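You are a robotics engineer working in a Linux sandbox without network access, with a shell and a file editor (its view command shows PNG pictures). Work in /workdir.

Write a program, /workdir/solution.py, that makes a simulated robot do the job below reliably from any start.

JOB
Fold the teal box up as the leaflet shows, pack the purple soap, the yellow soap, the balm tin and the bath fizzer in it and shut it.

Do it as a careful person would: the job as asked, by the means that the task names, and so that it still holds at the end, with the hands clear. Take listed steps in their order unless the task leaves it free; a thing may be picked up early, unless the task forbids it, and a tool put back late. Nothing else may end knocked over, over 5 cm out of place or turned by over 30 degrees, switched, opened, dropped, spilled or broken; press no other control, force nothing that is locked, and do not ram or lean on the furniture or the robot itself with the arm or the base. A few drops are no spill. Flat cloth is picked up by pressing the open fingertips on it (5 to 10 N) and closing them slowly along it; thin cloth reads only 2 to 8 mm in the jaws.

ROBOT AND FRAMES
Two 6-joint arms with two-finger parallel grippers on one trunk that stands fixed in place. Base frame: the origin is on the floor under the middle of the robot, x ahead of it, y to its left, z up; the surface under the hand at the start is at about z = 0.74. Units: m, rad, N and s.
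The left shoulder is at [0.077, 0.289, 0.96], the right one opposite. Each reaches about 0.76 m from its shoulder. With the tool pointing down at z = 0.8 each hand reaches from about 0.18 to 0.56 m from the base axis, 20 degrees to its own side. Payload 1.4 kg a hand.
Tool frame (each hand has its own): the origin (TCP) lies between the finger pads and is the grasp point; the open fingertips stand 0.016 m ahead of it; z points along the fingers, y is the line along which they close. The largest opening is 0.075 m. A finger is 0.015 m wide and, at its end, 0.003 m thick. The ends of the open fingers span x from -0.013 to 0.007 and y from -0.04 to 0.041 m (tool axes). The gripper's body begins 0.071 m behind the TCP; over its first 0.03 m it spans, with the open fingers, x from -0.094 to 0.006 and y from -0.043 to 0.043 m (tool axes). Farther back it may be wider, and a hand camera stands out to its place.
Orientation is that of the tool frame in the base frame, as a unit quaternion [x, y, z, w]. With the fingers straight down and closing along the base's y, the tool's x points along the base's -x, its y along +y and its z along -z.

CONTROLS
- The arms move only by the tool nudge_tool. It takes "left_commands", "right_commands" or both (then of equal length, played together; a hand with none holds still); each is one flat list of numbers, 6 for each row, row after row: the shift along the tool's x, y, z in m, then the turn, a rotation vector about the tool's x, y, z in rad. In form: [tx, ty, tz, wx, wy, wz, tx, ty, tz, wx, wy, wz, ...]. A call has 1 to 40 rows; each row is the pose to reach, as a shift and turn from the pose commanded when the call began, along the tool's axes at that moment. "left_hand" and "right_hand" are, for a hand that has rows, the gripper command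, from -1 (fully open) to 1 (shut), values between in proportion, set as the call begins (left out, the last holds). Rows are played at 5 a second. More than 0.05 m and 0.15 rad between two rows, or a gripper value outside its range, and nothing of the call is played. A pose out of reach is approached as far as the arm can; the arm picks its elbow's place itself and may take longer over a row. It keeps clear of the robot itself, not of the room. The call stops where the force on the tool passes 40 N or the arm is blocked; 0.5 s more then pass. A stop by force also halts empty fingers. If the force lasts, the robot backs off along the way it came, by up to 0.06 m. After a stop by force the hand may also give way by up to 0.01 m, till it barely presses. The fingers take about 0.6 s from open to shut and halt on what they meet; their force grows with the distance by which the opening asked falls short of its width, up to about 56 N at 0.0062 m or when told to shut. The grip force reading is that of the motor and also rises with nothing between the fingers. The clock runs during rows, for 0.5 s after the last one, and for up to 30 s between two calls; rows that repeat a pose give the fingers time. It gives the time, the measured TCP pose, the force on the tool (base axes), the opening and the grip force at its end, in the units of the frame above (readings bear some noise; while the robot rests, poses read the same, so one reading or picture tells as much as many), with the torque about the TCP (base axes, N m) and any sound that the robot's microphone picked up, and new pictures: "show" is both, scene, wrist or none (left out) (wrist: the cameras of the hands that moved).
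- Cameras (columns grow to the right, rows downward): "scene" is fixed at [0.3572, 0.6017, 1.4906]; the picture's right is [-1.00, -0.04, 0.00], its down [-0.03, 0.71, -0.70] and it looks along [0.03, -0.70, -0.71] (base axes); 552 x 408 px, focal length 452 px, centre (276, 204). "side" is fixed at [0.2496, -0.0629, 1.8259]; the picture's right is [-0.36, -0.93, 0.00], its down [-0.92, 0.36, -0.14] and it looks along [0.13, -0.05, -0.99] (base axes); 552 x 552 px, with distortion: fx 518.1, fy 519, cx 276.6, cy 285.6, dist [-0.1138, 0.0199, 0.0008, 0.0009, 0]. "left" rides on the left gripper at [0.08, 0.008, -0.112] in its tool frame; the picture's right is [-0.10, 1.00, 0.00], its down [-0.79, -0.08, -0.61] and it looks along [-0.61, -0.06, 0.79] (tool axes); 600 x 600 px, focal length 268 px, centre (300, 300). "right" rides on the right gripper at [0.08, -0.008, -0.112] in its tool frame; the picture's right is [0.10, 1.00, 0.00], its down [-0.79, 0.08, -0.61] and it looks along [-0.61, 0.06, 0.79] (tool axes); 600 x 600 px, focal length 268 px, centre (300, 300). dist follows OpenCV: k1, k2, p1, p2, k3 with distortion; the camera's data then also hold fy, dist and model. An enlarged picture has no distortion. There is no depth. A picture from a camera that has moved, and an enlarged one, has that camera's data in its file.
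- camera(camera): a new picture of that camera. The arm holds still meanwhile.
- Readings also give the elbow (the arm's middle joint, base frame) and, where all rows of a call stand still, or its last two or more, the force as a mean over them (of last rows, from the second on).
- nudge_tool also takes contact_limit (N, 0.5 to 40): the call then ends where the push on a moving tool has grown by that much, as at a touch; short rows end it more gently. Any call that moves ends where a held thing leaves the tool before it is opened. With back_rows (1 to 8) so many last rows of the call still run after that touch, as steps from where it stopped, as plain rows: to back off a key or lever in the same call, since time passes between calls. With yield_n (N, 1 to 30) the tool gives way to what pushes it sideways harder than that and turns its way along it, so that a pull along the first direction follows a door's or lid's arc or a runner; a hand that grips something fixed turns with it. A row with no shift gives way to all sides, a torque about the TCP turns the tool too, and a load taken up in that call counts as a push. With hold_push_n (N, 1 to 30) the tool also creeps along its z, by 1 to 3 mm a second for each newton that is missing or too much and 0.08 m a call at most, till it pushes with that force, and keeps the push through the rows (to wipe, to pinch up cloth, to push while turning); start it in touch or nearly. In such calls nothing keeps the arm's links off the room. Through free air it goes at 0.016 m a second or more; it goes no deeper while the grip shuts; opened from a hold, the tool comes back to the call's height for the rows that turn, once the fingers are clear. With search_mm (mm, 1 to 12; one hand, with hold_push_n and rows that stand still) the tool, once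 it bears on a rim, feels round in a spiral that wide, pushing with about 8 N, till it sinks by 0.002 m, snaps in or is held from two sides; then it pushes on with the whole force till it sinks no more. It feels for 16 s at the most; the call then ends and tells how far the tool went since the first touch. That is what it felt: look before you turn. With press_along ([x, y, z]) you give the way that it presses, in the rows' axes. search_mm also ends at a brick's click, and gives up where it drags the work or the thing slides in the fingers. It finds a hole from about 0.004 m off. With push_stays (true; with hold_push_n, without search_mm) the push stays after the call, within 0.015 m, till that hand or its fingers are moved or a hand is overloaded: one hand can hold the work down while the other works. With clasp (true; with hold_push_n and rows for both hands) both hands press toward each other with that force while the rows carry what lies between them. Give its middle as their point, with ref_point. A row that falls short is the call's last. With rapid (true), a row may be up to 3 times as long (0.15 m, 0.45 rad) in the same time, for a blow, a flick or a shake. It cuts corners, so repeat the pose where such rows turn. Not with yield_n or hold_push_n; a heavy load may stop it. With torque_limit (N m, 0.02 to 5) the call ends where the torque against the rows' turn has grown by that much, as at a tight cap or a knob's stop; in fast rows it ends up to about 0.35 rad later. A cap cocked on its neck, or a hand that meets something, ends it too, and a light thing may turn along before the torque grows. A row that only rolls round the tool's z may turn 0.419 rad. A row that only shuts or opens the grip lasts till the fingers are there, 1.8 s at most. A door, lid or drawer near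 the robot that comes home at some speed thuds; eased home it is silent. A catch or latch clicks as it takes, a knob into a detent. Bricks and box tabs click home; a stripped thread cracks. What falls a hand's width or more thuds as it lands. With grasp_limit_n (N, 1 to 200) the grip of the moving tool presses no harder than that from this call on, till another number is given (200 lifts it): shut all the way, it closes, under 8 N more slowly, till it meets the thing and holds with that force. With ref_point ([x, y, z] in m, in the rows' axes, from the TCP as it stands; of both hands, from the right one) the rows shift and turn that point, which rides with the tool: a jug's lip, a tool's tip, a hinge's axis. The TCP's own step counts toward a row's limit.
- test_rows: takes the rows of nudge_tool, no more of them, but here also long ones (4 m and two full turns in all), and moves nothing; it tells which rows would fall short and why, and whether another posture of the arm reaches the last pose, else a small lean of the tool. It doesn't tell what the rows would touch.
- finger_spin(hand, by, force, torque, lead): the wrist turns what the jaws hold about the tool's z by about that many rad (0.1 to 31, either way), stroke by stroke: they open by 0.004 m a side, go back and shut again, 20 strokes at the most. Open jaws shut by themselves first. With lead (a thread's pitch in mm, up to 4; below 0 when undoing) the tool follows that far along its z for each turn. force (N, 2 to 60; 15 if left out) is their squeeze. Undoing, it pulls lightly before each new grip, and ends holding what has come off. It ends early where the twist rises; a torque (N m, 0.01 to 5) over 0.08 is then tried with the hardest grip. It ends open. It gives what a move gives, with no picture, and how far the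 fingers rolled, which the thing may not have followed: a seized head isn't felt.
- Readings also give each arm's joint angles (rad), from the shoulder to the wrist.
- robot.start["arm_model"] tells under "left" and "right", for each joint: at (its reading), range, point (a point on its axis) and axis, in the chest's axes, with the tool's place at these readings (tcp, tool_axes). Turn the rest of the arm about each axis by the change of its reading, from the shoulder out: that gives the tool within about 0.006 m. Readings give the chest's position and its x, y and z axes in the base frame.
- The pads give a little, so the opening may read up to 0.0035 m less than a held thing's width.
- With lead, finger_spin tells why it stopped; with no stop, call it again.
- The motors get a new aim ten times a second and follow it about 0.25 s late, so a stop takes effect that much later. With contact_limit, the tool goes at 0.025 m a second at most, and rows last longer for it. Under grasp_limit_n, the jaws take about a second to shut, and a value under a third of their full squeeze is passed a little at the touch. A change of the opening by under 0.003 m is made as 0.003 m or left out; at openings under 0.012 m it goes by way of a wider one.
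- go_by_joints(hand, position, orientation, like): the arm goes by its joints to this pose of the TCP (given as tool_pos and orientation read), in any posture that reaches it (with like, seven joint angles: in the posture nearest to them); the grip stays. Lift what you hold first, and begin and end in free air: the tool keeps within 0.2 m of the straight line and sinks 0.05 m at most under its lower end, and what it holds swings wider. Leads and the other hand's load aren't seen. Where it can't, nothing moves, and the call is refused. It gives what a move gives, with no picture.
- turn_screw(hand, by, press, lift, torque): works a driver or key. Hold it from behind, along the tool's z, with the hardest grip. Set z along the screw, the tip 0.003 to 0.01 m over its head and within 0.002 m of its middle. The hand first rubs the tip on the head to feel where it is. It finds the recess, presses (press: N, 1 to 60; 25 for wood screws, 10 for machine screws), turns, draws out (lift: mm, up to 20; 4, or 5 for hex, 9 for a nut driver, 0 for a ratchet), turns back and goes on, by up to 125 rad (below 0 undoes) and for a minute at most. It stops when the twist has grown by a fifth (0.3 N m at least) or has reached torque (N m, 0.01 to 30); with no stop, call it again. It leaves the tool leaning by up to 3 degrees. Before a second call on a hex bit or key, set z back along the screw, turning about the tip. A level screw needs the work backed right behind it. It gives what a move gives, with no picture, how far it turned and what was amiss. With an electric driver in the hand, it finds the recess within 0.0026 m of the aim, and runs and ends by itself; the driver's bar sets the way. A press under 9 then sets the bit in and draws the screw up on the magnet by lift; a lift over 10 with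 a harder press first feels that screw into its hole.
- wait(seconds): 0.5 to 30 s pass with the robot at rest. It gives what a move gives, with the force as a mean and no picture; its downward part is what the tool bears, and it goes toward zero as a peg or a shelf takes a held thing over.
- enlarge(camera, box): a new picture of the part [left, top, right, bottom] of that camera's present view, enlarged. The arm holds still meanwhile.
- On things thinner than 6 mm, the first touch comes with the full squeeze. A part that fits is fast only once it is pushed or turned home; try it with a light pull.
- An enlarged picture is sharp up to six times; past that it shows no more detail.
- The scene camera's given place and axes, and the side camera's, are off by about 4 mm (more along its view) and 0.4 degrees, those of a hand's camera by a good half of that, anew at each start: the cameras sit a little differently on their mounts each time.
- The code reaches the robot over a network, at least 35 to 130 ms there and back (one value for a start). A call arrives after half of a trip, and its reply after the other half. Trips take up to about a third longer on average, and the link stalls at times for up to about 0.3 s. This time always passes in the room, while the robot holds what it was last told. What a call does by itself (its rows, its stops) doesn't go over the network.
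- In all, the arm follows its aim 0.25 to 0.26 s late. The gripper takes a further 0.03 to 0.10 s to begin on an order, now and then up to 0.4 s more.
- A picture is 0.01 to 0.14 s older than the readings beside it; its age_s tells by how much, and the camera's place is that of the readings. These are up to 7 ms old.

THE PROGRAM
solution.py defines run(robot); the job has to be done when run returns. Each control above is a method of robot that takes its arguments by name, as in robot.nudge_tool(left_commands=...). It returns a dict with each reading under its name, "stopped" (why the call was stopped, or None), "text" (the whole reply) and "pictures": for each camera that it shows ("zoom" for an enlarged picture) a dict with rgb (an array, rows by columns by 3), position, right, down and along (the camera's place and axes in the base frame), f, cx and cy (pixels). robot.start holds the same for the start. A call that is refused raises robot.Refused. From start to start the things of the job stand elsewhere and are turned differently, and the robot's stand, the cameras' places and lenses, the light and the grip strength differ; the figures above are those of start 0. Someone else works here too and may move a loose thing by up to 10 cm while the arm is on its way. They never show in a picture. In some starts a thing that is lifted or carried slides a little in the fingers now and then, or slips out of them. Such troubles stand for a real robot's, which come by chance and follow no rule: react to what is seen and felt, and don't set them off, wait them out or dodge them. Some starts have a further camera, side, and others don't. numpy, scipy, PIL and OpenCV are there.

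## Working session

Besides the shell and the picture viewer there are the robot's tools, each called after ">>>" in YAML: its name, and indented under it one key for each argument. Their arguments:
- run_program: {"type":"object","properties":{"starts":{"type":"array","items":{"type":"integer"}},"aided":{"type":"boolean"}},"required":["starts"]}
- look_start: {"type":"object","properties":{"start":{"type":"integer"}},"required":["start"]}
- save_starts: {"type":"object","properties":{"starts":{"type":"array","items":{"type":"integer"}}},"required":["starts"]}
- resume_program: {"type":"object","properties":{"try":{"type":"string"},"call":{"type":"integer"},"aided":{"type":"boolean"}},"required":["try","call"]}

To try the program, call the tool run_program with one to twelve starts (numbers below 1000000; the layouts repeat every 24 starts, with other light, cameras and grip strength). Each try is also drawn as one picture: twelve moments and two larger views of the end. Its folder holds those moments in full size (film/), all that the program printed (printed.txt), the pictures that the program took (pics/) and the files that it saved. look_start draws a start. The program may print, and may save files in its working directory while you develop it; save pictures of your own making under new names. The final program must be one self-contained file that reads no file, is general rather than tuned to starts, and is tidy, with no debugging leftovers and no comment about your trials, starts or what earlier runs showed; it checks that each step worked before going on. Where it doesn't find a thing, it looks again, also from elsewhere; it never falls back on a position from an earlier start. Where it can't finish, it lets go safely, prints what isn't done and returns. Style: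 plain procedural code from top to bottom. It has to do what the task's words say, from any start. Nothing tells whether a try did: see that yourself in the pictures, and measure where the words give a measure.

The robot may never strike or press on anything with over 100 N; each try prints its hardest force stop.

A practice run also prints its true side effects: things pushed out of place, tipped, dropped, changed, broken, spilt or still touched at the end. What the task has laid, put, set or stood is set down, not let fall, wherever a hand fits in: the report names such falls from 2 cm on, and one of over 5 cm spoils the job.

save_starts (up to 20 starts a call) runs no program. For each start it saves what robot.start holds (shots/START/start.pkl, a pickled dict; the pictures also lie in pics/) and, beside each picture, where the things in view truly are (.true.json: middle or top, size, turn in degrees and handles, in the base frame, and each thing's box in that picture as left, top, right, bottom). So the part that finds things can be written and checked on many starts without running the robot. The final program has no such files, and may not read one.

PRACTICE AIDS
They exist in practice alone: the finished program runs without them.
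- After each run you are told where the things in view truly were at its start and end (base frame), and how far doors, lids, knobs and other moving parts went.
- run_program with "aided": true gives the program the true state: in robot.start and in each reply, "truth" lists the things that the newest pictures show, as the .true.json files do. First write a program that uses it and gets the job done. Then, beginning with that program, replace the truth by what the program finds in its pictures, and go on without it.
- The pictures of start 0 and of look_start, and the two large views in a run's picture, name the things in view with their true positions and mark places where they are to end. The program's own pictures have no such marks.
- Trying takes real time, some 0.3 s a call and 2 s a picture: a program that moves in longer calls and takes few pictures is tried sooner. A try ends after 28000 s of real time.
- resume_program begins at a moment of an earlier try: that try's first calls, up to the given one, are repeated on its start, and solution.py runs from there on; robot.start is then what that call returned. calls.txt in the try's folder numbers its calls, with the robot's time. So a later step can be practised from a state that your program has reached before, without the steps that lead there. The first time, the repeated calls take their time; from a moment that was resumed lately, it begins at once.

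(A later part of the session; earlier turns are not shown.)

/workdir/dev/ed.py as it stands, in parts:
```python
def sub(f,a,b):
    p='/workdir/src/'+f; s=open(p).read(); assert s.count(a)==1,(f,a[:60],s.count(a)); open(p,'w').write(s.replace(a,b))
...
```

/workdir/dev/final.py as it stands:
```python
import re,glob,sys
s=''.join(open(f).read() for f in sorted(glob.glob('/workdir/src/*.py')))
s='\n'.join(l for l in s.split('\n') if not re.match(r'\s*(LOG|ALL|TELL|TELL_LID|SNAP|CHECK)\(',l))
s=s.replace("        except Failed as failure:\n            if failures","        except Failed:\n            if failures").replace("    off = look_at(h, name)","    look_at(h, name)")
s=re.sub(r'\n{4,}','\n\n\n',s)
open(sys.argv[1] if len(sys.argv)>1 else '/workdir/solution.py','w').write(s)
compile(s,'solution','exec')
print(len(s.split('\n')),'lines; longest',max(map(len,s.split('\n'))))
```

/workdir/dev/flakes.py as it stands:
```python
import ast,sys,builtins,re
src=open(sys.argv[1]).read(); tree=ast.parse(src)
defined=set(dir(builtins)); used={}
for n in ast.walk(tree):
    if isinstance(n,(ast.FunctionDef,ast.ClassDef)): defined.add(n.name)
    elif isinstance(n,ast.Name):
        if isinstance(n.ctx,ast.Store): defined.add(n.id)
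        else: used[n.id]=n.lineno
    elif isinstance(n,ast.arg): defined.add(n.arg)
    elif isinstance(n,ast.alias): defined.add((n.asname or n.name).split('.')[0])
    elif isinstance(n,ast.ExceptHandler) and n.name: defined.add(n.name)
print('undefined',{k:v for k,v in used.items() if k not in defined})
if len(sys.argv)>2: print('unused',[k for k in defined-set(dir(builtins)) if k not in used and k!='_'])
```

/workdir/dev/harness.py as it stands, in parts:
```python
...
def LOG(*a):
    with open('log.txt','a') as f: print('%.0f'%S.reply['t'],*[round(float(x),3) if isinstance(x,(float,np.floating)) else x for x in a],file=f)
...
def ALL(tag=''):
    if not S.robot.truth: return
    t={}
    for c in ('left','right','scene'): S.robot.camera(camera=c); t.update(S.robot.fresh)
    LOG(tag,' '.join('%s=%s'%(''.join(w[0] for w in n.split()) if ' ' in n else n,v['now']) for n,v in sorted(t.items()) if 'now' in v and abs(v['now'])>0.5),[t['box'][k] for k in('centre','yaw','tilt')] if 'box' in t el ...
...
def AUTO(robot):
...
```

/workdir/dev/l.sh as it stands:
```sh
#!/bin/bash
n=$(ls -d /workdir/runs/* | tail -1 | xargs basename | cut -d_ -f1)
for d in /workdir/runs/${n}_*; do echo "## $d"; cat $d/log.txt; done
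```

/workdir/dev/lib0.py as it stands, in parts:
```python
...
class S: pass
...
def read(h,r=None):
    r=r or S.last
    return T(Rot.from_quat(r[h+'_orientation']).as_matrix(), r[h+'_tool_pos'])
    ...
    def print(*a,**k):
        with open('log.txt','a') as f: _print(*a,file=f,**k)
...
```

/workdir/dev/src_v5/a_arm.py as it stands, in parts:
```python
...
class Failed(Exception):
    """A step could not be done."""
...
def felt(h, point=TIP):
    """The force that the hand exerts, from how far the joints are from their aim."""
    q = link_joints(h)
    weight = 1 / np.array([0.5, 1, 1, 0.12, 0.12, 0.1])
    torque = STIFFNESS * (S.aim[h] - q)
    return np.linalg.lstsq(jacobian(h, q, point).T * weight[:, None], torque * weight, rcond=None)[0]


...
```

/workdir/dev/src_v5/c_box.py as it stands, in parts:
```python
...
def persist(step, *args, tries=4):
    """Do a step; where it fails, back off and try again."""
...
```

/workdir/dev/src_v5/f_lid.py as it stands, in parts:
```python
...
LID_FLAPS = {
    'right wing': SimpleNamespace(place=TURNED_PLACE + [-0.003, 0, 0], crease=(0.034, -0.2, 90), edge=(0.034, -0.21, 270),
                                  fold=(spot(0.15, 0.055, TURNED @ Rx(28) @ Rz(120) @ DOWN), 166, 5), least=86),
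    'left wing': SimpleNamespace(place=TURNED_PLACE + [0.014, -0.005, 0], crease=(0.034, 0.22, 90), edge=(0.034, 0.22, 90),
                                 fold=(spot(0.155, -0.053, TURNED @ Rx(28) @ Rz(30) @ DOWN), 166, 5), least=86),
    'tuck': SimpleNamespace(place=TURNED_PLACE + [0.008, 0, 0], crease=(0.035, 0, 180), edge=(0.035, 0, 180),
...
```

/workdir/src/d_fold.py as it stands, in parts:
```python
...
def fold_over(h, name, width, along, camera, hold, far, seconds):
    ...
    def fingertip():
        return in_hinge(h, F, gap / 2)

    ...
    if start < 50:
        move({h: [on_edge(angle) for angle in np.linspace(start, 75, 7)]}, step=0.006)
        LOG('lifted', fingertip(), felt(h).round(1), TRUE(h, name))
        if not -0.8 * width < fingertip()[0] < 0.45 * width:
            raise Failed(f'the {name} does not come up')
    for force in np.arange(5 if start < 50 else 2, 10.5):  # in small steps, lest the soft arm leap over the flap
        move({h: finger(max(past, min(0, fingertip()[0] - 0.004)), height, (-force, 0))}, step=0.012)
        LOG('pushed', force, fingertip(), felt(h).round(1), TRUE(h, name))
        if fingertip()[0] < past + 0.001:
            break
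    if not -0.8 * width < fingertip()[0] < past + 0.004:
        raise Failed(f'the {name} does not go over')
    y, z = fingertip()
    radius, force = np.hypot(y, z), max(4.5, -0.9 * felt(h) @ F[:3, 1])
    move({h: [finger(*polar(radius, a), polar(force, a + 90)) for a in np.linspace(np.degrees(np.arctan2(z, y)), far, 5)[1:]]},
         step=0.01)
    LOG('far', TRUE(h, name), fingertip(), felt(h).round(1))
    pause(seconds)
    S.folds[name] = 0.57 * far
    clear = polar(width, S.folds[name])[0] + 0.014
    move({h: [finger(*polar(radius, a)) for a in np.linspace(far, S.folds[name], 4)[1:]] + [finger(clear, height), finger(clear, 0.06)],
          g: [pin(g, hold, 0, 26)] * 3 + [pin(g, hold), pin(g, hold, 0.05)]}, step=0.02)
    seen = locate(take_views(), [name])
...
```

```bash
cd /workdir && python3 - <<'EOF'
import glob,re,collections
rows=collections.defaultdict(list)
for f in sorted(glob.glob('runs/163*/log.txt')+glob.glob('runs/155*/log.txt')):
    cur=[]
    for l in open(f):
        m=re.match(r'\d+ pushed (\S+) \[\s*(\S+)\s+(\S+?)\s*\]',l)
        if m: cur.append('%d:%.0f'%(float(m[1]),1000*float(m[2])))
        m=re.match(r'\d+ set (.*) True (\S+)',l)
        if m: rows[m[1]].append(' '.join(cur)+' =%d'%float(m[2])); cur=[]
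        m=re.search(r'the (.*) does not go over',l)
        if m: rows[m[1]].append(' '.join(cur)+' X'); cur=[]
for k,v in rows.items(): print(k, ' | '.join(x for x in v if not x.startswith('2:')))
EOF
grep -h -B3 "does not come up" runs/163*/log.txt runs/155*/log.txt | sed 's/ None//; s/  */ /g' | cut -c1-120
```

```text
left side 5:-2 6:-12 =80 | 5:-2 6:-12 =79 | 5:-3 6:-13 =80 | 5:-4 6:-14 =80 | 5:-0 6:-8 7:-20 =82 | 5:-2 6:-11 =78 | 5:-3 6:-12 =79 | 5:-2 6:-11 =80 | 5:-3 6:-15 =78 | 5:-3 6:-12 =81 | 5:-2 6:-12 =80 | 5:-2 6:-11 =78 | 5:-6 6:-15 =80 | 5:-2 6:-11 =80 | 5:-3 6:-13 =80 | 5:-4 6:-13 =81 | 5:-2 6:-13 =80 | 5:-1 6:-9 =80 | 5:-2 6:-11 =74 | 5:-5 6:-16 =80 | 5:-5 6:-15 =79 | 5:-2 6:-11 =80 | 5:-7 6:-16 =77 | 5:-6 6:-15 =80
right side 5:-8 6:-16 =82 | 5:-13 =82 | 5:-8 6:-15 =80 | 5:-7 6:-18 =82 | 5:-12 =83 | 5:-10 =81 | 5:-8 6:-15 =83 | 5:-10 =83 | 5:-8 6:-21 =84 | 5:-9 =81 | 5:-10 =82 | 5:-10 =82 | 5:-9 6:-15 =80 | 5:-9 6:-18 =79 | 5:-10 =75 | 5:-7 6:-16 =81 | 5:-12 =81 | 5:-10 =80 | 5:-12 =75 | 5:-10 =77 | 5:-9 6:-16 =82 | 5:-9 =75 | 5:-10 =82 | 5:-9 6:-20 =82
right wing 5:5 6:2 7:-10 =107 | 5:5 6:4 7:-4 8:-46 X | 5:5 6:3 7:-10 =106 | 5:11 6:3 7:-14 =107 | 5:4 6:2 7:-12 =107 | 5:5 6:2 7:-11 =106 | 5:5 6:4 7:-6 8:-54 X | 5:4 6:3 7:-8 =104 | 5:4 6:-1 7:-20 =105 | 5:5 6:4 7:-3 8:-30 X | 5:8 6:2 7:-18 =71 | 5:4 6:2 7:-12 =108 | 5:5 6:3 7:-4 8:-54 X | 5:2 6:2 7:2 8:1 9:-5 10:-31 X | 5:5 6:2 7:-9 =107 | 5:4 6:-2 7:-20 =65 | 5:5 6:3 7:-9 =106 | 5:10 6:4 7:-12 =102 | 5:5 6:2 7:-8 =106 | 5:5 6:1 7:-16 =105 | 5:5 6:3 7:-12 =107 | 5:5 6:4 7:-4 8:-50 X | 5:5 6:3 7:-9 =107
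left wing 5:4 6:-2 7:-10 =104 | 5:4 6:4 7:0 8:-8 =107 | 5:4 6:3 7:-3 8:-18 =64 | 5:4 6:4 7:-2 8:-19 =63 | 5:2 6:-2 7:-9 =106 | 5:5 6:3 7:-4 8:-18 =65 | 5:2 6:-0 7:-7 8:-24 =63 | 5:4 6:3 7:2 8:-1 9:-17 =64 | 5:4 6:-0 7:-9 =106 | 5:-1 6:-10 =104 | 5:4 6:3 7:-2 8:-11 =107 | 5:4 6:2 7:-5 8:-24 =62 | 5:5 6:3 7:-3 8:-14 =64 | 5:3 6:2 7:-4 8:-19 =61 | 5:4 6:1 7:-6 8:-25 =62 | 5:2 6:-5 7:-18 =105 | 5:4 6:1 7:-7 =106 | 5:-0 6:-6 7:-16 =66 | 5:4 6:2 7:-4 8:-21 =62 | 5:4 6:2 7:-4 8:-20 =63 | 5:3 6:-2 7:-11 =105 | 5:4 6:2 7:-7 8:-18 =64 | 5:4 6:4 7:-3 8:-16 =65
tuck 5:-8 =68 | 5:-6 =69 | 5:-8 =70 | 5:-4 6:-12 =74 | 5:-5 =68 | 5:-6 =69 | 5:-9 =74 | 5:-8 =69 | 5:-4 6:-9 =71 | 5:-8 =70 | 5:-4 6:-11 =71 | 5:-7 =69 | 5:-5 =68 | 5:-5 =68 | 5:-8 =70 | 5:-4 6:-9 =72 | 5:-6 =69 | 5:-7 =70 | 5:-3 6:-8 =71 | 5:-6 =70 | 5:-2 6:-9 =69 | 5:-5 =68 | 5:-8 =70
642 found [ 0.3721 -0.0682 1.5911] {'right wing': 5}
658 at edge right wing [-0.0044 -0.0006] [-3.6 -0.3 -1.7]
662 lifted [0.0175 0.0264] [-7.7 -0.5 -0.1]
662 !!FAILED fold_flap ['right wing'] the right wing does not come up
--
756 found [ 0.3791 -0.0663 1.5893] {'left wing': 6}
770 at edge left wing [-0.0023 -0.0014] [ 4.3 0.1 -1.4]
774 lifted [0.0192 0.0218] [10.1 1.2 -2.7]
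774 !!FAILED fold_flap ['left wing'] the left wing does not come up
--
678 found [ 0.38 -0.0659 1.5856] {'left wing': 8}
691 at edge left wing [-0.0022 -0.0013] [ 3.9 0.2 -1.6]
694 lifted [0.0186 0.0224] [10. 1. -4.]
694 !!FAILED fold_flap ['left wing'] the left wing does not come up
--
778 found [ 0.3825 -0.0671 1.5787] {'left wing': 7}
792 at edge left wing [-0.0025 0.0003] [ 4.4 -0.2 -1.7]
796 lifted [0.0217 0.0193] [10.2 0.7 -2.1]
796 !!FAILED fold_flap ['left wing'] the left wing does not come up
--
732 found [ 0.3808 -0.0666 1.5812] {'left wing': 7}
746 at edge left wing [-0.0029 -0.0007] [ 3.8 0.3 -1.4]
750 lifted [0.018 0.0231] [10.1 1. -3.9]
750 !!FAILED fold_flap ['left wing'] the left wing does not come up
```

```bash
cd /workdir && rm -rf dev/src_v6 && cp -r src dev/src_v6 && python3 - <<'EOF'
exec(open('dev/ed.py').read())
sub('d_fold.py',"""        if fingertip()[0] < past + 0.001:
            break
    if not -0.8 * width < fingertip()[0] < past + 0.004:
        raise Failed(f'the {name} does not go over')
    y, z = fingertip()
    radius, force = np.hypot(y, z), max(4.5, -0.9 * felt(h) @ F[:3, 1])
""","""        if fingertip()[0] < (past + 0.001 if force < 6 else -0.001):
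            break
    if not -0.8 * width < fingertip()[0] < 0:
        raise Failed(f'the {name} does not go over')
    y, z = fingertip()
    radius, force = min(np.hypot(y, z), 0.71 * width), max(4.5, -0.9 * felt(h) @ F[:3, 1])
""")
EOF
grep -h "far \[" runs/163*/log.txt | wc -l; grep -h -B1 "set left side\|set tuck" runs/163_start14[3-8]/log.txt | grep far | sed 's/None//' | tr '\n' ';'
dev/m.sh <<'EOF'
def main(robot):
    AUTO(robot)
    for name in LID_FLAPS:
        persist(fold_flap, name, tries=7)
    ALL('end'); LOG('DONE')
EOF
grep -h "checkpoint packed" runs/163*/log.txt | tr '\n' ';'
```

```text
0
221 far  [-0.0224  0.0234] [ 0.4 -4.2 -5.5];900 far  [-0.0104  0.0235] [ 0.3 -4.3 -1.4];222 far  [-0.0212  0.0225] [ 0.4 -4.3 -5.2];905 far  [-0.0107  0.0233] [ 0.5 -4.2 -1.1];201 far  [-0.0225  0.0231] [ 0.3 -4.3 -4.9];920 far  [-0.0117  0.0242] [ 0.1 -4.1 -0.9];201 far  [-0.0232  0.0241] [ 0.2 -4.2 -5.6];817 far  [-0.0107  0.0234] [ 0.2 -4.1 -1.6];215 far  [-0.0211  0.0217] [ 0.4 -4.2 -4.9];839 far  [-0.012   0.0222] [ 0.4 -4.2 -0.7];238 far  [-0.0222  0.0227] [-0.  -4.8 -5.6];829 far  [-0.0112  0.023 ] [ 0.5 -4.2 -1.3];642 == checkpoint packed call 401;651 == checkpoint packed call 401;616 == checkpoint packed call 392;588 == checkpoint packed call 390;604 == checkpoint packed call 393;626 == checkpoint packed call 415;673 == checkpoint packed call 449;630 == checkpoint packed call 412;647 == checkpoint packed call 407;592 == checkpoint packed call 390;617 == checkpoint packed call 394;636 == checkpoint packed call 414;
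```

>>> resume_program:
  try: "163_start144"
  call: 401
  aided: true

```text
start 144: the program ran to its end; ended at 877 s after 157 calls; force stops 0; side effects: none; picture: runs/164_start144/film.png
truly, at the start (base frame, m): teal box middle [0.394, 0.01, 0.741], turned -111.0 degrees; purple soap middle [0.426, 0.179, 0.751], turned 137.0 degrees; teal box inside top [0.396, 0.009, 0.743], turned -111.0 degrees; yellow soap middle [0.253, -0.265, 0.751], turned -175.0 degrees; balm tin middle [0.245, 0.231, 0.75], turned 130.0 degrees; bath fizzer middle [0.486, -0.266, 0.752], turned 159.0 degrees; teal box right side middle [0.354, -0.096, 0.741], turned to 0.0 degrees (shut 90.0, open 0.0); teal box left front ear middle [0.34, 0.151, 0.741], turned to -0.0 degrees (shut 90.0, open 0.0); teal box front wall middle [0.302, 0.045, 0.741], turned to -0.0 degrees (shut 90.0, open 0.0); teal box wall top middle [0.279, 0.054, 0.741], turned to -0.0 degrees (shut 90.0, open 0.0); teal box inner wall middle [0.256, 0.062, 0.741], turned to 0.0 degrees (shut 90.0, open 0.0); teal box right front ear middle [0.26, -0.06, 0.741], turned to -0.0 degrees (shut 90.0, open 0.0); teal box left side middle [0.434, 0.116, 0.741], turned to 0.0 degrees (shut 90.0, open 0.0); teal box right back ear middle [0.445, -0.13, 0.741], turned to 0.0 degrees (shut 90.0, open 0.0); teal box back wall middle [0.486, -0.025, 0.741], turned to -0.0 degrees (shut 90.0, open 0.0); teal box left back ear middle [0.525, 0.081, 0.741], turned to 0.0 degrees (shut 90.0, open 0.0)
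truly, at the end (base frame, m): teal box middle [0.377, -0.067, 0.741], turned -1.0 degrees; purple soap middle [0.417, -0.031, 0.754], turned 180.0 degrees; teal box inside top [0.377, -0.065, 0.743], turned -1.0 degrees; yellow soap middle [0.412, -0.089, 0.754], turned 179.0 degrees; balm tin middle [0.339, -0.031, 0.753], turned -168.0 degrees; bath fizzer middle [0.337, -0.087, 0.755], turned 78.0 degrees; teal box lid flap middle [0.382, 0.202, 0.758], turned to 69.6 degrees (shut 90.0, open 0.0); teal box lid middle [0.38, 0.124, 0.742], turned to 0.0 degrees (shut 90.0, open 0.0); teal box right lid wing middle [0.464, 0.126, 0.757], turned to 101.4 degrees (shut 90.0, open 0.0); teal box left lid wing middle [0.297, 0.128, 0.757], turned to 101.3 degrees (shut 90.0, open 0.0); teal box back wall middle [0.379, 0.031, 0.741], turned to -0.0 degrees (shut 90.0, open 0.0); teal box wall top middle [0.376, -0.141, 0.784], turned to 90.9 degrees (shut 90.0, open 0.0); teal box left front ear middle [0.312, -0.139, 0.763], turned to 89.5 degrees (shut 90.0, open 0.0); teal box right back ear middle [0.446, 0.007, 0.763], turned to 84.7 degrees (shut 90.0, open 0.0); teal box left back ear middle [0.311, 0.009, 0.763], turned to 85.7 degrees (shut 90.0, open 0.0); teal box front wall middle [0.376, -0.144, 0.763], turned to 89.3 degrees (shut 90.0, open 0.0)
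truly, parts that move: teal box right side turns from 90 (shut) to 0 (open) degrees: 0 at the start, 0 to 136 on the way, 89.4 at the end; teal box left front ear turns from 90 (shut) to 0 (open) degrees: -0 at the start, -3.4 to 144.7 on the way, 89.5 at the end; teal box front wall turns from 90 (shut) to 0 (open) degrees: -0 at the start, -0 to 89.9 on the way, 89.3 at the end; teal box wall top turns from 90 (shut) to 0 (open) degrees: -0 at the start, -0 to 100.9 on the way, 90.9 at the end; teal box inner wall turns from 90 (shut) to 0 (open) degrees: 0 at the start, -5 to 109.3 on the way, 88.1 at the end; teal box right front ear turns from 90 (shut) to 0 (open) degrees: -0 at the start, -3.3 to 147.9 on the way, 89.5 at the end; teal box left side turns from 90 (shut) to 0 (open) degrees: 0 at the start, 0 to 136 on the way, 89.4 at the end; teal box right back ear turns from 90 (shut) to 0 (open) degrees: 0 at the start, -3.3 to 147 on the way, 84.7 at the end
```

```bash
cd /workdir && dev/l.sh | grep -v "found\|squeezed\|rolled\|gripped\|drag" | sed 's/  */ /g' | cut -c1-130
```

```text
## /workdir/runs/164_start144
651 ## from [(np.float64(0.0009899494936612089), '163_start144/ck_packed'), (np.float64(0.18287487525628007), '141_start78/ck_pack
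673 creased rw=7.7
693 at edge right wing [-0.0038 -0.0011] [-4.1 -0.3 -1.5] rw=7.6
697 lifted [0.0073 0.0239] [-6.6 -0.4 0.7] rw=77.6
698 pushed 5.0 [0.0046 0.0221] [-6. -0.2 0.4] rw=78.5
699 pushed 6.0 [0.0037 0.0219] [-6.9 -0.2 0.5] rw=79.9
700 pushed 7.0 [-0.0045 0.0222] [-6.8 -0.2 -0.2] rw=103.0
702 far rw=172.0 [-0.023 0.0035] [-1.7 -0.2 -5. ]
712 set right wing True 103.869 [ 0.3647 -0.0591 1.5825] rw=101.4
756 creased lw=8.1
774 at edge left wing [-0.0014 -0.001 ] [ 4.4 0.1 -2.2] lw=7.4
778 lifted [0.0159 0.0221] [ 8.8 1. -2.1] lw=57.2
778 !!FAILED fold_flap ['left wing'] the left wing does not come up
807 lifted [0.0046 0.0171] [5. 0.2 3.3] lw=76.7
808 pushed 5.0 [0.0041 0.0175] [4.7 0.4 2.9] lw=77.8
809 pushed 6.0 [0.0036 0.0178] [5.8 0.1 3.5] lw=79.0
810 pushed 7.0 [0.0029 0.018 ] [6.5 0.1 3.8] lw=80.7
811 pushed 8.0 [0.0008 0.0184] [ 7.3 -0. 4.1] lw=85.9
812 pushed 9.0 [-0.0068 0.021 ] [ 7.7 -0.3 2.8] lw=118.2
814 far lw=172.0 [-0.0312 0.0053] [-0.7 -0.1 -3.3]
824 set left wing True 107.9 [ 0.3785 -0.0663 1.5549] lw=101.3
848 creased tuck=14.0
861 at edge tuck [-0.0041 -0.0015] [-0. -3.4 -1. ] tuck=14.0
864 lifted [0.0025 0.0254] [ 0.4 -5.8 0.5] tuck=88.5
866 pushed 5.0 [-0.0038 0.0252] [ 0.4 -4.8 -0.4] tuck=103.1
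866 pushed 6.0 [-0.0124 0.0251] [ 0.3 -4.8 0.1] tuck=119.9
868 far tuck=126.6 [-0.0152 0.0232] [ 0.3 -3.1 -0.9]
873 set tuck True 75.657 [ 0.3798 -0.066 1.5526] tuck=69.6
877 end fw=89.3 lbe=85.7 lfe=89.5 lw=101.3 rbe=84.7 rw=101.4 tuck=69.6 wt=90.9 [[0.377, -0.067, 0.741], -1.0, 0]
877 DONE
```

```bash
cd /workdir && python3 dev/final.py && python3 dev/flakes.py solution.py; cp solution.py dev/final_v7.py; rm -rf dev/src_v7; cp -r src dev/src_v7
```

```text
1647 lines; longest 146
undefined {}
```

>>> run_program:
  starts: [155,156,157,158,159,160,161,162,163,164,165,166]

```text
start 155: the program ran to its end; ended at 945 s after 579 calls; force stops 0; side effects: none; picture: runs/165_start155/film.png
truly, at the start (base frame, m): teal box middle [0.41, 0.029, 0.741], turned -126.0 degrees; purple soap middle [0.366, 0.385, 0.751], turned -16.0 degrees; teal box inside top [0.411, 0.028, 0.743], turned -126.0 degrees; yellow soap middle [0.262, -0.207, 0.751], turned 79.0 degrees; balm tin middle [0.326, 0.269, 0.75], turned -158.0 degrees; bath fizzer middle [0.43, -0.182, 0.752], turned -51.0 degrees; teal box right side middle [0.343, -0.062, 0.741], turned to 0.0 degrees (shut 90.0, open 0.0); teal box right back ear middle [0.422, -0.12, 0.741], turned to 0.0 degrees (shut 90.0, open 0.0); teal box right front ear middle [0.262, -0.003, 0.741], turned to -0.0 degrees (shut 90.0, open 0.0); teal box front wall middle [0.331, 0.087, 0.741], turned to -0.0 degrees (shut 90.0, open 0.0); teal box back wall middle [0.489, -0.029, 0.741], turned to -0.0 degrees (shut 90.0, open 0.0); teal box inner wall middle [0.291, 0.116, 0.741], turned to 0.0 degrees (shut 90.0, open 0.0); teal box wall top middle [0.31, 0.102, 0.741], turned to -0.0 degrees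 (shut 90.0, open 0.0); teal box right lid wing middle [0.506, -0.169, 0.741], turned to 0.0 degrees (shut 90.0, open 0.0); teal box left front ear middle [0.396, 0.179, 0.741], turned to -0.0 degrees (shut 90.0, open 0.0); teal box lid middle [0.564, -0.084, 0.741], turned to 0.0 degrees (shut 90.0, open 0.0)
truly, at the end (base frame, m): teal box middle [0.373, -0.074, 0.741], turned 0.0 degrees; purple soap middle [0.334, -0.039, 0.754], turned 0.0 degrees; teal box inside top [0.373, -0.073, 0.743], turned 0.0 degrees; yellow soap middle [0.333, -0.093, 0.754], turned 0.0 degrees; balm tin middle [0.412, -0.035, 0.753], turned -151.0 degrees; bath fizzer middle [0.412, -0.093, 0.755], turned -120.0 degrees; teal box wall top middle [0.374, -0.148, 0.785], turned to 89.2 degrees (shut 90.0, open 0.0); teal box left front ear middle [0.309, -0.148, 0.763], turned to 89.5 degrees (shut 90.0, open 0.0); teal box left lid wing middle [0.289, -0.07, 0.768], turned to 99.4 degrees (shut 90.0, open 0.0); teal box lid middle [0.373, -0.067, 0.784], turned to 93.4 degrees (shut 90.0, open 0.0); teal box left side middle [0.281, -0.075, 0.763], turned to 89.2 degrees (shut 90.0, open 0.0); teal box lid flap middle [0.373, -0.14, 0.766], turned to 86.1 degrees (shut 90.0, open 0.0); teal box inner wall middle [0.374, -0.144, 0.763], turned to 89.8 degrees (shut 90.0, open 0.0); teal box front wall middle [0.374, -0.151, 0.763], turned to 89.3 degrees (shut 90.0, open 0.0); teal box left back ear middle [0.306, -0.001, 0.763], turned to 89.3 degrees (shut 90.0, open 0.0); teal box right front ear middle [0.438, -0.147, 0.763], turned to 89.5 degrees (shut 90.0, open 0.0)
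truly, parts that move: teal box right side turns from 90 (shut) to 0 (open) degrees: 0 at the start, 0 to 135.9 on the way, 89.2 at the end; teal box right back ear turns from 90 (shut) to 0 (open) degrees: 0 at the start, -3.1 to 148.5 on the way, 89.3 at the end; teal box right front ear turns from 90 (shut) to 0 (open) degrees: -0 at the start, -3.2 to 151.4 on the way, 89.5 at the end; teal box front wall turns from 90 (shut) to 0 (open) degrees: -0 at the start, -0 to 89.9 on the way, 89.3 at the end; teal box back wall turns from 90 (shut) to 0 (open) degrees: -0 at the start, -1 to 90.7 on the way, 87.2 at the end; teal box inner wall turns from 90 (shut) to 0 (open) degrees: 0 at the start, 0 to 109.5 on the way, 89.8 at the end; teal box wall top turns from 90 (shut) to 0 (open) degrees: -0 at the start, -0 to 98.5 on the way, 89.2 at the end; teal box right lid wing turns from 90 (shut) to 0 (open) degrees: 0 at the start, 0 to 172 on the way, 101.1 at the end
The box is folded, packed and shut.

start 156: the program ran to its end; ended at 910 s after 587 calls; force stops 0; side effects: none; picture: runs/165_start156/film.png
truly, at the start (base frame, m): teal box middle [0.4, -0.106, 0.741], turned -92.0 degrees; purple soap middle [0.371, 0.138, 0.751], turned -145.0 degrees; teal box inside top [0.401, -0.106, 0.743], turned -92.0 degrees; yellow soap middle [0.506, -0.304, 0.751], turned 7.0 degrees; balm tin middle [0.455, 0.1, 0.75], turned 163.0 degrees; bath fizzer middle [0.246, -0.308, 0.752], turned 136.0 degrees; teal box right side middle [0.396, -0.219, 0.741], turned to 0.0 degrees (shut 90.0, open 0.0); teal box right front ear middle [0.296, -0.215, 0.741], turned to -0.0 degrees (shut 90.0, open 0.0); teal box right back ear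 middle [0.494, -0.221, 0.741], turned to 0.0 degrees (shut 90.0, open 0.0); teal box front wall middle [0.301, -0.102, 0.741], turned to -0.0 degrees (shut 90.0, open 0.0); teal box back wall middle [0.498, -0.109, 0.741], turned to -0.0 degrees (shut 90.0, open 0.0); teal box wall top middle [0.277, -0.102, 0.741], turned to -0.0 degrees (shut 90.0, open 0.0); teal box inner wall middle [0.252, -0.101, 0.741], turned to 0.0 degrees (shut 90.0, open 0.0); teal box right lid wing middle [0.59, -0.215, 0.741], turned to 0.0 degrees (shut 90.0, open 0.0); teal box lid middle [0.591, -0.112, 0.741], turned to 0.0 degrees (shut 90.0, open 0.0); teal box left side middle [0.403, 0.008, 0.741], turned to 0.0 degrees (shut 90.0, open 0.0)
truly, at the end (base frame, m): teal box middle [0.379, -0.075, 0.741], turned 0.0 degrees; purple soap middle [0.416, -0.037, 0.754], turned 180.0 degrees; teal box inside top [0.379, -0.073, 0.743], turned 0.0 degrees; yellow soap middle [0.415, -0.096, 0.754], turned 1.0 degrees; balm tin middle [0.336, -0.04, 0.753], turned -165.0 degrees; bath fizzer middle [0.339, -0.096, 0.755], turned -157.0 degrees; teal box wall top middle [0.379, -0.148, 0.784], turned to 91.6 degrees (shut 90.0, open 0.0); teal box left front ear middle [0.315, -0.149, 0.763], turned to 89.5 degrees (shut 90.0, open 0.0); teal box left lid wing middle [0.294, -0.071, 0.767], turned to 98.4 degrees (shut 90.0, open 0.0); teal box left side middle [0.287, -0.076, 0.763], turned to 89.4 degrees (shut 90.0, open 0.0); teal box lid middle [0.379, -0.068, 0.784], turned to 93.5 degrees (shut 90.0, open 0.0); teal box lid flap middle [0.379, -0.14, 0.766], turned to 85.9 degrees (shut 90.0, open 0.0); teal box inner wall middle [0.379, -0.145, 0.763], turned to 87.5 degrees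 (shut 90.0, open 0.0); teal box front wall middle [0.379, -0.152, 0.763], turned to 89.3 degrees (shut 90.0, open 0.0); teal box left back ear middle [0.311, -0.002, 0.763], turned to 89.3 degrees (shut 90.0, open 0.0); teal box right front ear middle [0.444, -0.148, 0.763], turned to 89.5 degrees (shut 90.0, open 0.0)
truly, parts that move: teal box right side turns from 90 (shut) to 0 (open) degrees: 0 at the start, 0 to 135.4 on the way, 89.4 at the end; teal box right front ear turns from 90 (shut) to 0 (open) degrees: -0 at the start, -2.2 to 148.6 on the way, 89.5 at the end; teal box right back ear turns from 90 (shut) to 0 (open) degrees: 0 at the start, -2.1 to 147.4 on the way, 89.4 at the end; teal box front wall turns from 90 (shut) to 0 (open) degrees: -0 at the start, -0 to 89.9 on the way, 89.3 at the end; teal box back wall turns from 90 (shut) to 0 (open) degrees: -0 at the start, -1.1 to 90.6 on the way, 87.1 at the end; teal box wall top turns from 90 (shut) to 0 (open) degrees: -0 at the start, -0 to 97 on the way, 91.6 at the end; teal box inner wall turns from 90 (shut) to 0 (open) degrees: 0 at the start, 0 to 109.2 on the way, 87.5 at the end; teal box right lid wing turns from 90 (shut) to 0 (open) degrees: 0 at the start, 0 to 170.9 on the way, 100.3 at the end
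The box is folded, packed and shut.

start 157: the program ran to its end; ended at 966 s after 626 calls; force stops 0; side effects: none; picture: runs/165_start157/film.png
truly, at the start (base frame, m): teal box middle [0.436, -0.09, 0.741], turned -87.0 degrees; purple soap middle [0.436, 0.165, 0.751], turned -26.0 degrees; teal box inside top [0.438, -0.09, 0.743], turned -87.0 degrees; yellow soap middle [0.437, -0.319, 0.751], turned 88.0 degrees; balm tin middle [0.674, 0.156, 0.75], turned 65.0 degrees; bath fizzer middle [0.377, -0.403, 0.752], turned -91.0 degrees; teal box right front ear middle [0.341, -0.208, 0.741], turned to -0.0 degrees (shut 90.0, open 0.0); teal box inner wall middle [0.288, -0.097, 0.741], turned to 0.0 degrees (shut 90.0, open 0.0); teal box wall top middle [0.313, -0.096, 0.741], turned to -0.0 degrees (shut 90.0, open 0.0); teal box front wall middle [0.338, -0.095, 0.741], turned to -0.0 degrees (shut 90.0, open 0.0); teal box right side middle [0.441, -0.204, 0.741], turned to 0.0 degrees (shut 90.0, open 0.0); teal box left front ear middle [0.33, 0.018, 0.741], turned to -0.0 degrees (shut 90.0, open 0.0); teal box right back ear middle [0.539, -0.199, 0.741], turned to 0.0 degrees (shut 90.0, open 0.0); teal box left side middle [0.431, 0.023, 0.741], turned to 0.0 degrees (shut 90.0, open 0.0); teal box back wall middle [0.534, -0.086, 0.741], turned to -0.0 degrees (shut 90.0, open 0.0); teal box left back ear middle [0.528, 0.027, 0.741], turned to 0.0 degrees (shut 90.0, open 0.0)
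truly, at the end (base frame, m): teal box middle [0.376, -0.07, 0.741], turned -1.0 degrees; purple soap middle [0.415, -0.032, 0.754], turned -2.0 degrees; teal box inside top [0.376, -0.069, 0.743], turned -1.0 degrees; yellow soap middle [0.411, -0.088, 0.754], turned 179.0 degrees; balm tin middle [0.336, -0.031, 0.753], turned 106.0 degrees; bath fizzer middle [0.334, -0.088, 0.755], turned -37.0 degrees; teal box wall top middle [0.375, -0.144, 0.785], turned to 88.8 degrees (shut 90.0, open 0.0); teal box left front ear middle [0.31, -0.142, 0.763], turned to 89.5 degrees (shut 90.0, open 0.0); teal box left lid wing middle [0.292, -0.065, 0.767], turned to 101.0 degrees (shut 90.0, open 0.0); teal box lid middle [0.376, -0.064, 0.783], turned to 92.7 degrees (shut 90.0, open 0.0); teal box left side middle [0.284, -0.068, 0.763], turned to 89.2 degrees (shut 90.0, open 0.0); teal box lid flap middle [0.375, -0.136, 0.765], turned to 87.1 degrees (shut 90.0, open 0.0); teal box inner wall middle [0.375, -0.14, 0.764], turned to 90.2 degrees (shut 90.0, open 0.0); teal box front wall middle [0.375, -0.147, 0.763], turned to 89.3 degrees (shut 90.0, open 0.0); teal box left back ear middle [0.31, 0.004, 0.763], turned to 89.4 degrees (shut 90.0, open 0.0); teal box right front ear middle [0.439, -0.145, 0.763], turned to 89.5 degrees (shut 90.0, open 0.0)
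truly, parts that move: teal box right front ear turns from 90 (shut) to 0 (open) degrees: -0 at the start, -3.1 to 154.1 on the way, 89.5 at the end; teal box inner wall turns from 90 (shut) to 0 (open) degrees: 0 at the start, 0 to 108.8 on the way, 90.2 at the end; teal box wall top turns from 90 (shut) to 0 (open) degrees: -0 at the start, -0 to 99.9 on the way, 88.8 at the end; teal box front wall turns from 90 (shut) to 0 (open) degrees: -0 at the start, -0 to 90 on the way, 89.3 at the end; teal box right side turns from 90 (shut) to 0 (open) degrees: 0 at the start, 0 to 135.9 on the way, 89.2 at the end; teal box left front ear turns from 90 (shut) to 0 (open) degrees: -0 at the start, -4.6 to 141.9 on the way, 89.5 at the end; teal box right back ear turns from 90 (shut) to 0 (open) degrees: 0 at the start, -3.1 to 146.4 on the way, 89.4 at the end; teal box left side turns from 90 (shut) to 0 (open) degrees: 0 at the start, 0 to 136.6 on the way, 89.2 at the end
The box is folded, packed and shut.

start 158: the program ran to its end; ended at 1044 s after 644 calls; force stops 0; side effects: none; picture: runs/165_start158/film.png
truly, at the start (base frame, m): teal box middle [0.529, 0.013, 0.741], turned 72.0 degrees; purple soap middle [0.451, 0.296, 0.751], turned -144.0 degrees; teal box inside top [0.527, 0.014, 0.743], turned 72.0 degrees; yellow soap middle [0.291, -0.194, 0.751], turned 176.0 degrees; balm tin middle [0.581, 0.203, 0.75], turned -158.0 degrees; bath fizzer middle [0.497, -0.196, 0.752], turned 80.0 degrees; teal box lid flap middle [0.263, 0.101, 0.741], turned to 0.0 degrees (shut 90.0, open 0.0); teal box lid middle [0.348, 0.074, 0.741], turned to 0.0 degrees (shut 90.0, open 0.0); teal box right lid wing middle [0.377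, 0.173, 0.741], turned to 0.0 degrees (shut 90.0, open 0.0); teal box left lid wing middle [0.312, -0.024, 0.741], turned to 0.0 degrees (shut 90.0, open 0.0); teal box back wall middle [0.436, 0.044, 0.741], turned to -0.0 degrees (shut 90.0, open 0.0); teal box left back ear middle [0.401, -0.063, 0.741], turned to 0.0 degrees (shut 90.0, open 0.0); teal box right back ear middle [0.472, 0.151, 0.741], turned to 0.0 degrees (shut 90.0, open 0.0); teal box left side middle [0.493, -0.094, 0.741], turned to 0.0 degrees (shut 90.0, open 0.0); teal box right side middle [0.565, 0.121, 0.741], turned to 0.0 degrees (shut 90.0, open 0.0); teal box left front ear middle [0.589, -0.126, 0.741], turned to -0.0 degrees (shut 90.0, open 0.0)
truly, at the end (base frame, m): teal box middle [0.375, -0.104, 0.741], turned -1.0 degrees; purple soap middle [0.338, -0.07, 0.754], turned 179.0 degrees; teal box inside top [0.375, -0.103, 0.743], turned -1.0 degrees; yellow soap middle [0.408, -0.121, 0.754], turned 180.0 degrees; balm tin middle [0.413, -0.067, 0.753], turned -147.0 degrees; bath fizzer middle [0.332, -0.125, 0.755], turned 0.0 degrees; teal box wall top middle [0.374, -0.178, 0.785], turned to 90.1 degrees (shut 90.0, open 0.0); teal box left lid wing middle [0.291, -0.099, 0.767], turned to 100.8 degrees (shut 90.0, open 0.0); teal box lid middle [0.375, -0.097, 0.784], turned to 93.6 degrees (shut 90.0, open 0.0); teal box left side middle [0.283, -0.103, 0.763], turned to 89.3 degrees (shut 90.0, open 0.0); teal box left front ear middle [0.309, -0.177, 0.763], turned to 89.5 degrees (shut 90.0, open 0.0); teal box lid flap middle [0.374, -0.17, 0.765], turned to 85.9 degrees (shut 90.0, open 0.0); teal box inner wall middle [0.374, -0.174, 0.763], turned to 89.0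 degrees (shut 90.0, open 0.0); teal box front wall middle [0.373, -0.181, 0.763], turned to 89.3 degrees (shut 90.0, open 0.0); teal box left back ear middle [0.308, -0.03, 0.763], turned to 89.3 degrees (shut 90.0, open 0.0); teal box back wall middle [0.376, -0.027, 0.763], turned to 87.2 degrees (shut 90.0, open 0.0)
truly, parts that move: teal box lid flap turns from 90 (shut) to 0 (open) degrees: 0 at the start, 0 to 121.1 on the way, 85.9 at the end; teal box lid turns from 90 (shut) to 0 (open) degrees: 0 at the start, -0.6 to 93.6 on the way, 93.6 at the end; teal box right lid wing turns from 90 (shut) to 0 (open) degrees: 0 at the start, -0.1 to 172 on the way, 100.9 at the end; teal box left lid wing turns from 90 (shut) to 0 (open) degrees: 0 at the start, 0 to 172 on the way, 100.8 at the end; teal box back wall turns from 90 (shut) to 0 (open) degrees: -0 at the start, -1.1 to 90.7 on the way, 87.2 at the end; teal box left back ear turns from 90 (shut) to 0 (open) degrees: 0 at the start, -5.5 to 147.8 on the way, 89.3 at the end; teal box right back ear turns from 90 (shut) to 0 (open) degrees: 0 at the start, -2.5 to 148.2 on the way, 89.3 at the end; teal box left side turns from 90 (shut) to 0 (open) degrees: 0 at the start, 0 to 137 on the way, 89.3 at the end
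The box is folded, packed and shut.

start 159: the program ran to its end; ended at 942 s after 612 calls; force stops 0; side effects: none; picture: runs/165_start159/film.png
truly, at the start (base frame, m): teal box middle [0.306, -0.084, 0.741], turned -82.0 degrees; purple soap middle [0.371, 0.194, 0.751], turned -121.0 degrees; teal box inside top [0.307, -0.084, 0.743], turned -82.0 degrees; yellow soap middle [0.324, -0.295, 0.751], turned 60.0 degrees; balm tin middle [0.416, 0.28, 0.75], turned 32.0 degrees; bath fizzer middle [0.266, -0.441, 0.752], turned 140.0 degrees; teal box left side middle [0.289, 0.028, 0.741], turned to 0.0 degrees (shut 90.0, open 0.0); teal box right side middle [0.322, -0.196, 0.741], turned to 0.0 degrees (shut 90.0, open 0.0); teal box right front ear middle [0.223, -0.211, 0.741], turned to -0.0 degrees (shut 90.0, open 0.0); teal box left front ear middle [0.19, 0.013, 0.741], turned to -0.0 degrees (shut 90.0, open 0.0); teal box left back ear middle [0.386, 0.042, 0.741], turned to 0.0 degrees (shut 90.0, open 0.0); teal box right back ear middle [0.419, -0.182, 0.741], turned to 0.0 degrees (shut 90.0, open 0.0); teal box front wall middle [0.208, -0.099, 0.741], turned to -0.0 degrees (shut 90.0, open 0.0); teal box wall top middle [0.184, -0.102, 0.741], turned to -0.0 degrees (shut 90.0, open 0.0); teal box back wall middle [0.403, -0.07, 0.741], turned to -0.0 degrees (shut 90.0, open 0.0); teal box inner wall middle [0.16, -0.106, 0.741], turned to 0.0 degrees (shut 90.0, open 0.0)
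truly, at the end (base frame, m): teal box middle [0.371, -0.102, 0.741], turned -1.0 degrees; teal box inside top [0.371, -0.1, 0.743], turned -1.0 degrees; yellow soap middle [0.329, -0.118, 0.754], turned -2.0 degrees; bath fizzer middle [0.407, -0.121, 0.755], turned 175.0 degrees; teal box wall top middle [0.369, -0.176, 0.784], turned to 91.0 degrees (shut 90.0, open 0.0); teal box lid middle [0.371, -0.095, 0.784], turned to 93.0 degrees (shut 90.0, open 0.0); teal box left lid wing middle [0.287, -0.096, 0.768], turned to 99.5 degrees (shut 90.0, open 0.0); teal box left front ear middle [0.304, -0.174, 0.763], turned to 89.5 degrees (shut 90.0, open 0.0); teal box left side middle [0.279, -0.1, 0.763], turned to 89.5 degrees (shut 90.0, open 0.0); teal box lid flap middle [0.369, -0.167, 0.767], turned to 86.4 degrees (shut 90.0, open 0.0); teal box inner wall middle [0.369, -0.172, 0.763], turned to 88.1 degrees (shut 90.0, open 0.0); teal box front wall middle [0.369, -0.179, 0.763], turned to 89.3 degrees (shut 90.0, open 0.0); teal box left back ear middle [0.306, -0.027, 0.763], turned to 89.3 degrees (shut 90.0, open 0.0); teal box back wall middle [0.373, -0.024, 0.763], turned to 87.1 degrees (shut 90.0, open 0.0); teal box right front ear middle [0.434, -0.177, 0.763], turned to 89.5 degrees (shut 90.0, open 0.0); teal box right lid wing middle [0.455, -0.1, 0.768], turned to 100.5 degrees (shut 90.0, open 0.0)
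truly, parts that move: teal box left side turns from 90 (shut) to 0 (open) degrees: 0 at the start, 0 to 136.7 on the way, 89.5 at the end; teal box right side turns from 90 (shut) to 0 (open) degrees: 0 at the start, 0 to 135.7 on the way, 89.5 at the end; teal box right front ear turns from 90 (shut) to 0 (open) degrees: -0 at the start, -2.8 to 148.2 on the way, 89.5 at the end; teal box left front ear turns from 90 (shut) to 0 (open) degrees: -0 at the start, -4.8 to 146.9 on the way, 89.5 at the end; teal box left back ear turns from 90 (shut) to 0 (open) degrees: 0 at the start, -4.8 to 147 on the way, 89.3 at the end; teal box right back ear turns from 90 (shut) to 0 (open) degrees: 0 at the start, -2.8 to 148.8 on the way, 89.3 at the end; teal box front wall turns from 90 (shut) to 0 (open) degrees: -0 at the start, -0 to 89.9 on the way, 89.3 at the end; teal box wall top turns from 90 (shut) to 0 (open) degrees: -0 at the start, -0 to 97.7 on the way, 91 at the end
The box is folded, packed and shut.

start 160: the program ran to its end; ended at 1007 s after 629 calls; force stops 0; side effects: none; picture: runs/165_start160/film.png
truly, at the start (base frame, m): teal box middle [0.45, -0.14, 0.741], turned -100.0 degrees; purple soap middle [0.57, 0.192, 0.751], turned 80.0 degrees; teal box inside top [0.452, -0.14, 0.743], turned -100.0 degrees; yellow soap middle [0.459, -0.355, 0.751], turned -158.0 degrees; balm tin middle [0.474, 0.092, 0.75], turned -99.0 degrees; bath fizzer middle [0.45, -0.506, 0.752], turned 76.0 degrees; teal box right front ear middle [0.331, -0.233, 0.741], turned to -0.0 degrees (shut 90.0, open 0.0); teal box right side middle [0.43, -0.251, 0.741], turned to 0.0 degrees (shut 90.0, open 0.0); teal box wall top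 middle [0.329, -0.118, 0.741], turned to -0.0 degrees (shut 90.0, open 0.0); teal box front wall middle [0.353, -0.122, 0.741], turned to -0.0 degrees (shut 90.0, open 0.0); teal box inner wall middle [0.305, -0.114, 0.741], turned to 0.0 degrees (shut 90.0, open 0.0); teal box right back ear middle [0.526, -0.268, 0.741], turned to 0.0 degrees (shut 90.0, open 0.0); teal box left front ear middle [0.371, -0.011, 0.741], turned to -0.0 degrees (shut 90.0, open 0.0); teal box back wall middle [0.547, -0.157, 0.741], turned to -0.0 degrees (shut 90.0, open 0.0); teal box left side middle [0.47, -0.028, 0.741], turned to 0.0 degrees (shut 90.0, open 0.0); teal box right lid wing middle [0.623, -0.275, 0.741], turned to 0.0 degrees (shut 90.0, open 0.0)
truly, at the end (base frame, m): teal box middle [0.373, -0.085, 0.741], turned 0.0 degrees; purple soap middle [0.33, -0.047, 0.754], turned 180.0 degrees; teal box inside top [0.373, -0.084, 0.743], turned 0.0 degrees; yellow soap middle [0.404, -0.101, 0.754], turned -180.0 degrees; balm tin middle [0.409, -0.044, 0.753], turned -72.0 degrees; bath fizzer middle [0.333, -0.101, 0.755], turned 156.0 degrees; teal box wall top middle [0.373, -0.159, 0.785], turned to 89.2 degrees (shut 90.0, open 0.0); teal box left lid wing middle [0.288, -0.082, 0.772], turned to 98.5 degrees (shut 90.0, open 0.0); teal box left front ear middle [0.308, -0.159, 0.763], turned to 89.5 degrees (shut 90.0, open 0.0); teal box lid middle [0.373, -0.078, 0.788], turned to 90.6 degrees (shut 90.0, open 0.0); teal box lid flap middle [0.373, -0.15, 0.774], turned to 88.2 degrees (shut 90.0, open 0.0); teal box left side middle [0.281, -0.085, 0.763], turned to 89.2 degrees (shut 90.0, open 0.0); teal box inner wall middle [0.373, -0.155, 0.763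], turned to 89.9 degrees (shut 90.0, open 0.0); teal box front wall middle [0.373, -0.162, 0.763], turned to 89.3 degrees (shut 90.0, open 0.0); teal box left back ear middle [0.305, -0.012, 0.763], turned to 89.3 degrees (shut 90.0, open 0.0); teal box back wall middle [0.372, -0.007, 0.763], turned to 86.9 degrees (shut 90.0, open 0.0)
truly, parts that move: teal box right front ear turns from 90 (shut) to 0 (open) degrees: -0 at the start, -3.2 to 150.9 on the way, 89.5 at the end; teal box right side turns from 90 (shut) to 0 (open) degrees: 0 at the start, 0 to 135.9 on the way, 89.1 at the end; teal box wall top turns from 90 (shut) to 0 (open) degrees: -0 at the start, -0 to 99.4 on the way, 89.2 at the end; teal box front wall turns from 90 (shut) to 0 (open) degrees: -0 at the start, -0 to 89.9 on the way, 89.3 at the end; teal box inner wall turns from 90 (shut) to 0 (open) degrees: 0 at the start, 0 to 109.6 on the way, 89.9 at the end; teal box right back ear turns from 90 (shut) to 0 (open) degrees: 0 at the start, -3.1 to 146.5 on the way, 89.5 at the end; teal box left front ear turns from 90 (shut) to 0 (open) degrees: -0 at the start, -2.8 to 145 on the way, 89.5 at the end; teal box back wall turns from 90 (shut) to 0 (open) degrees: -0 at the start, -1.1 to 90.7 on the way, 86.9 at the end
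The box is folded, packed and shut.

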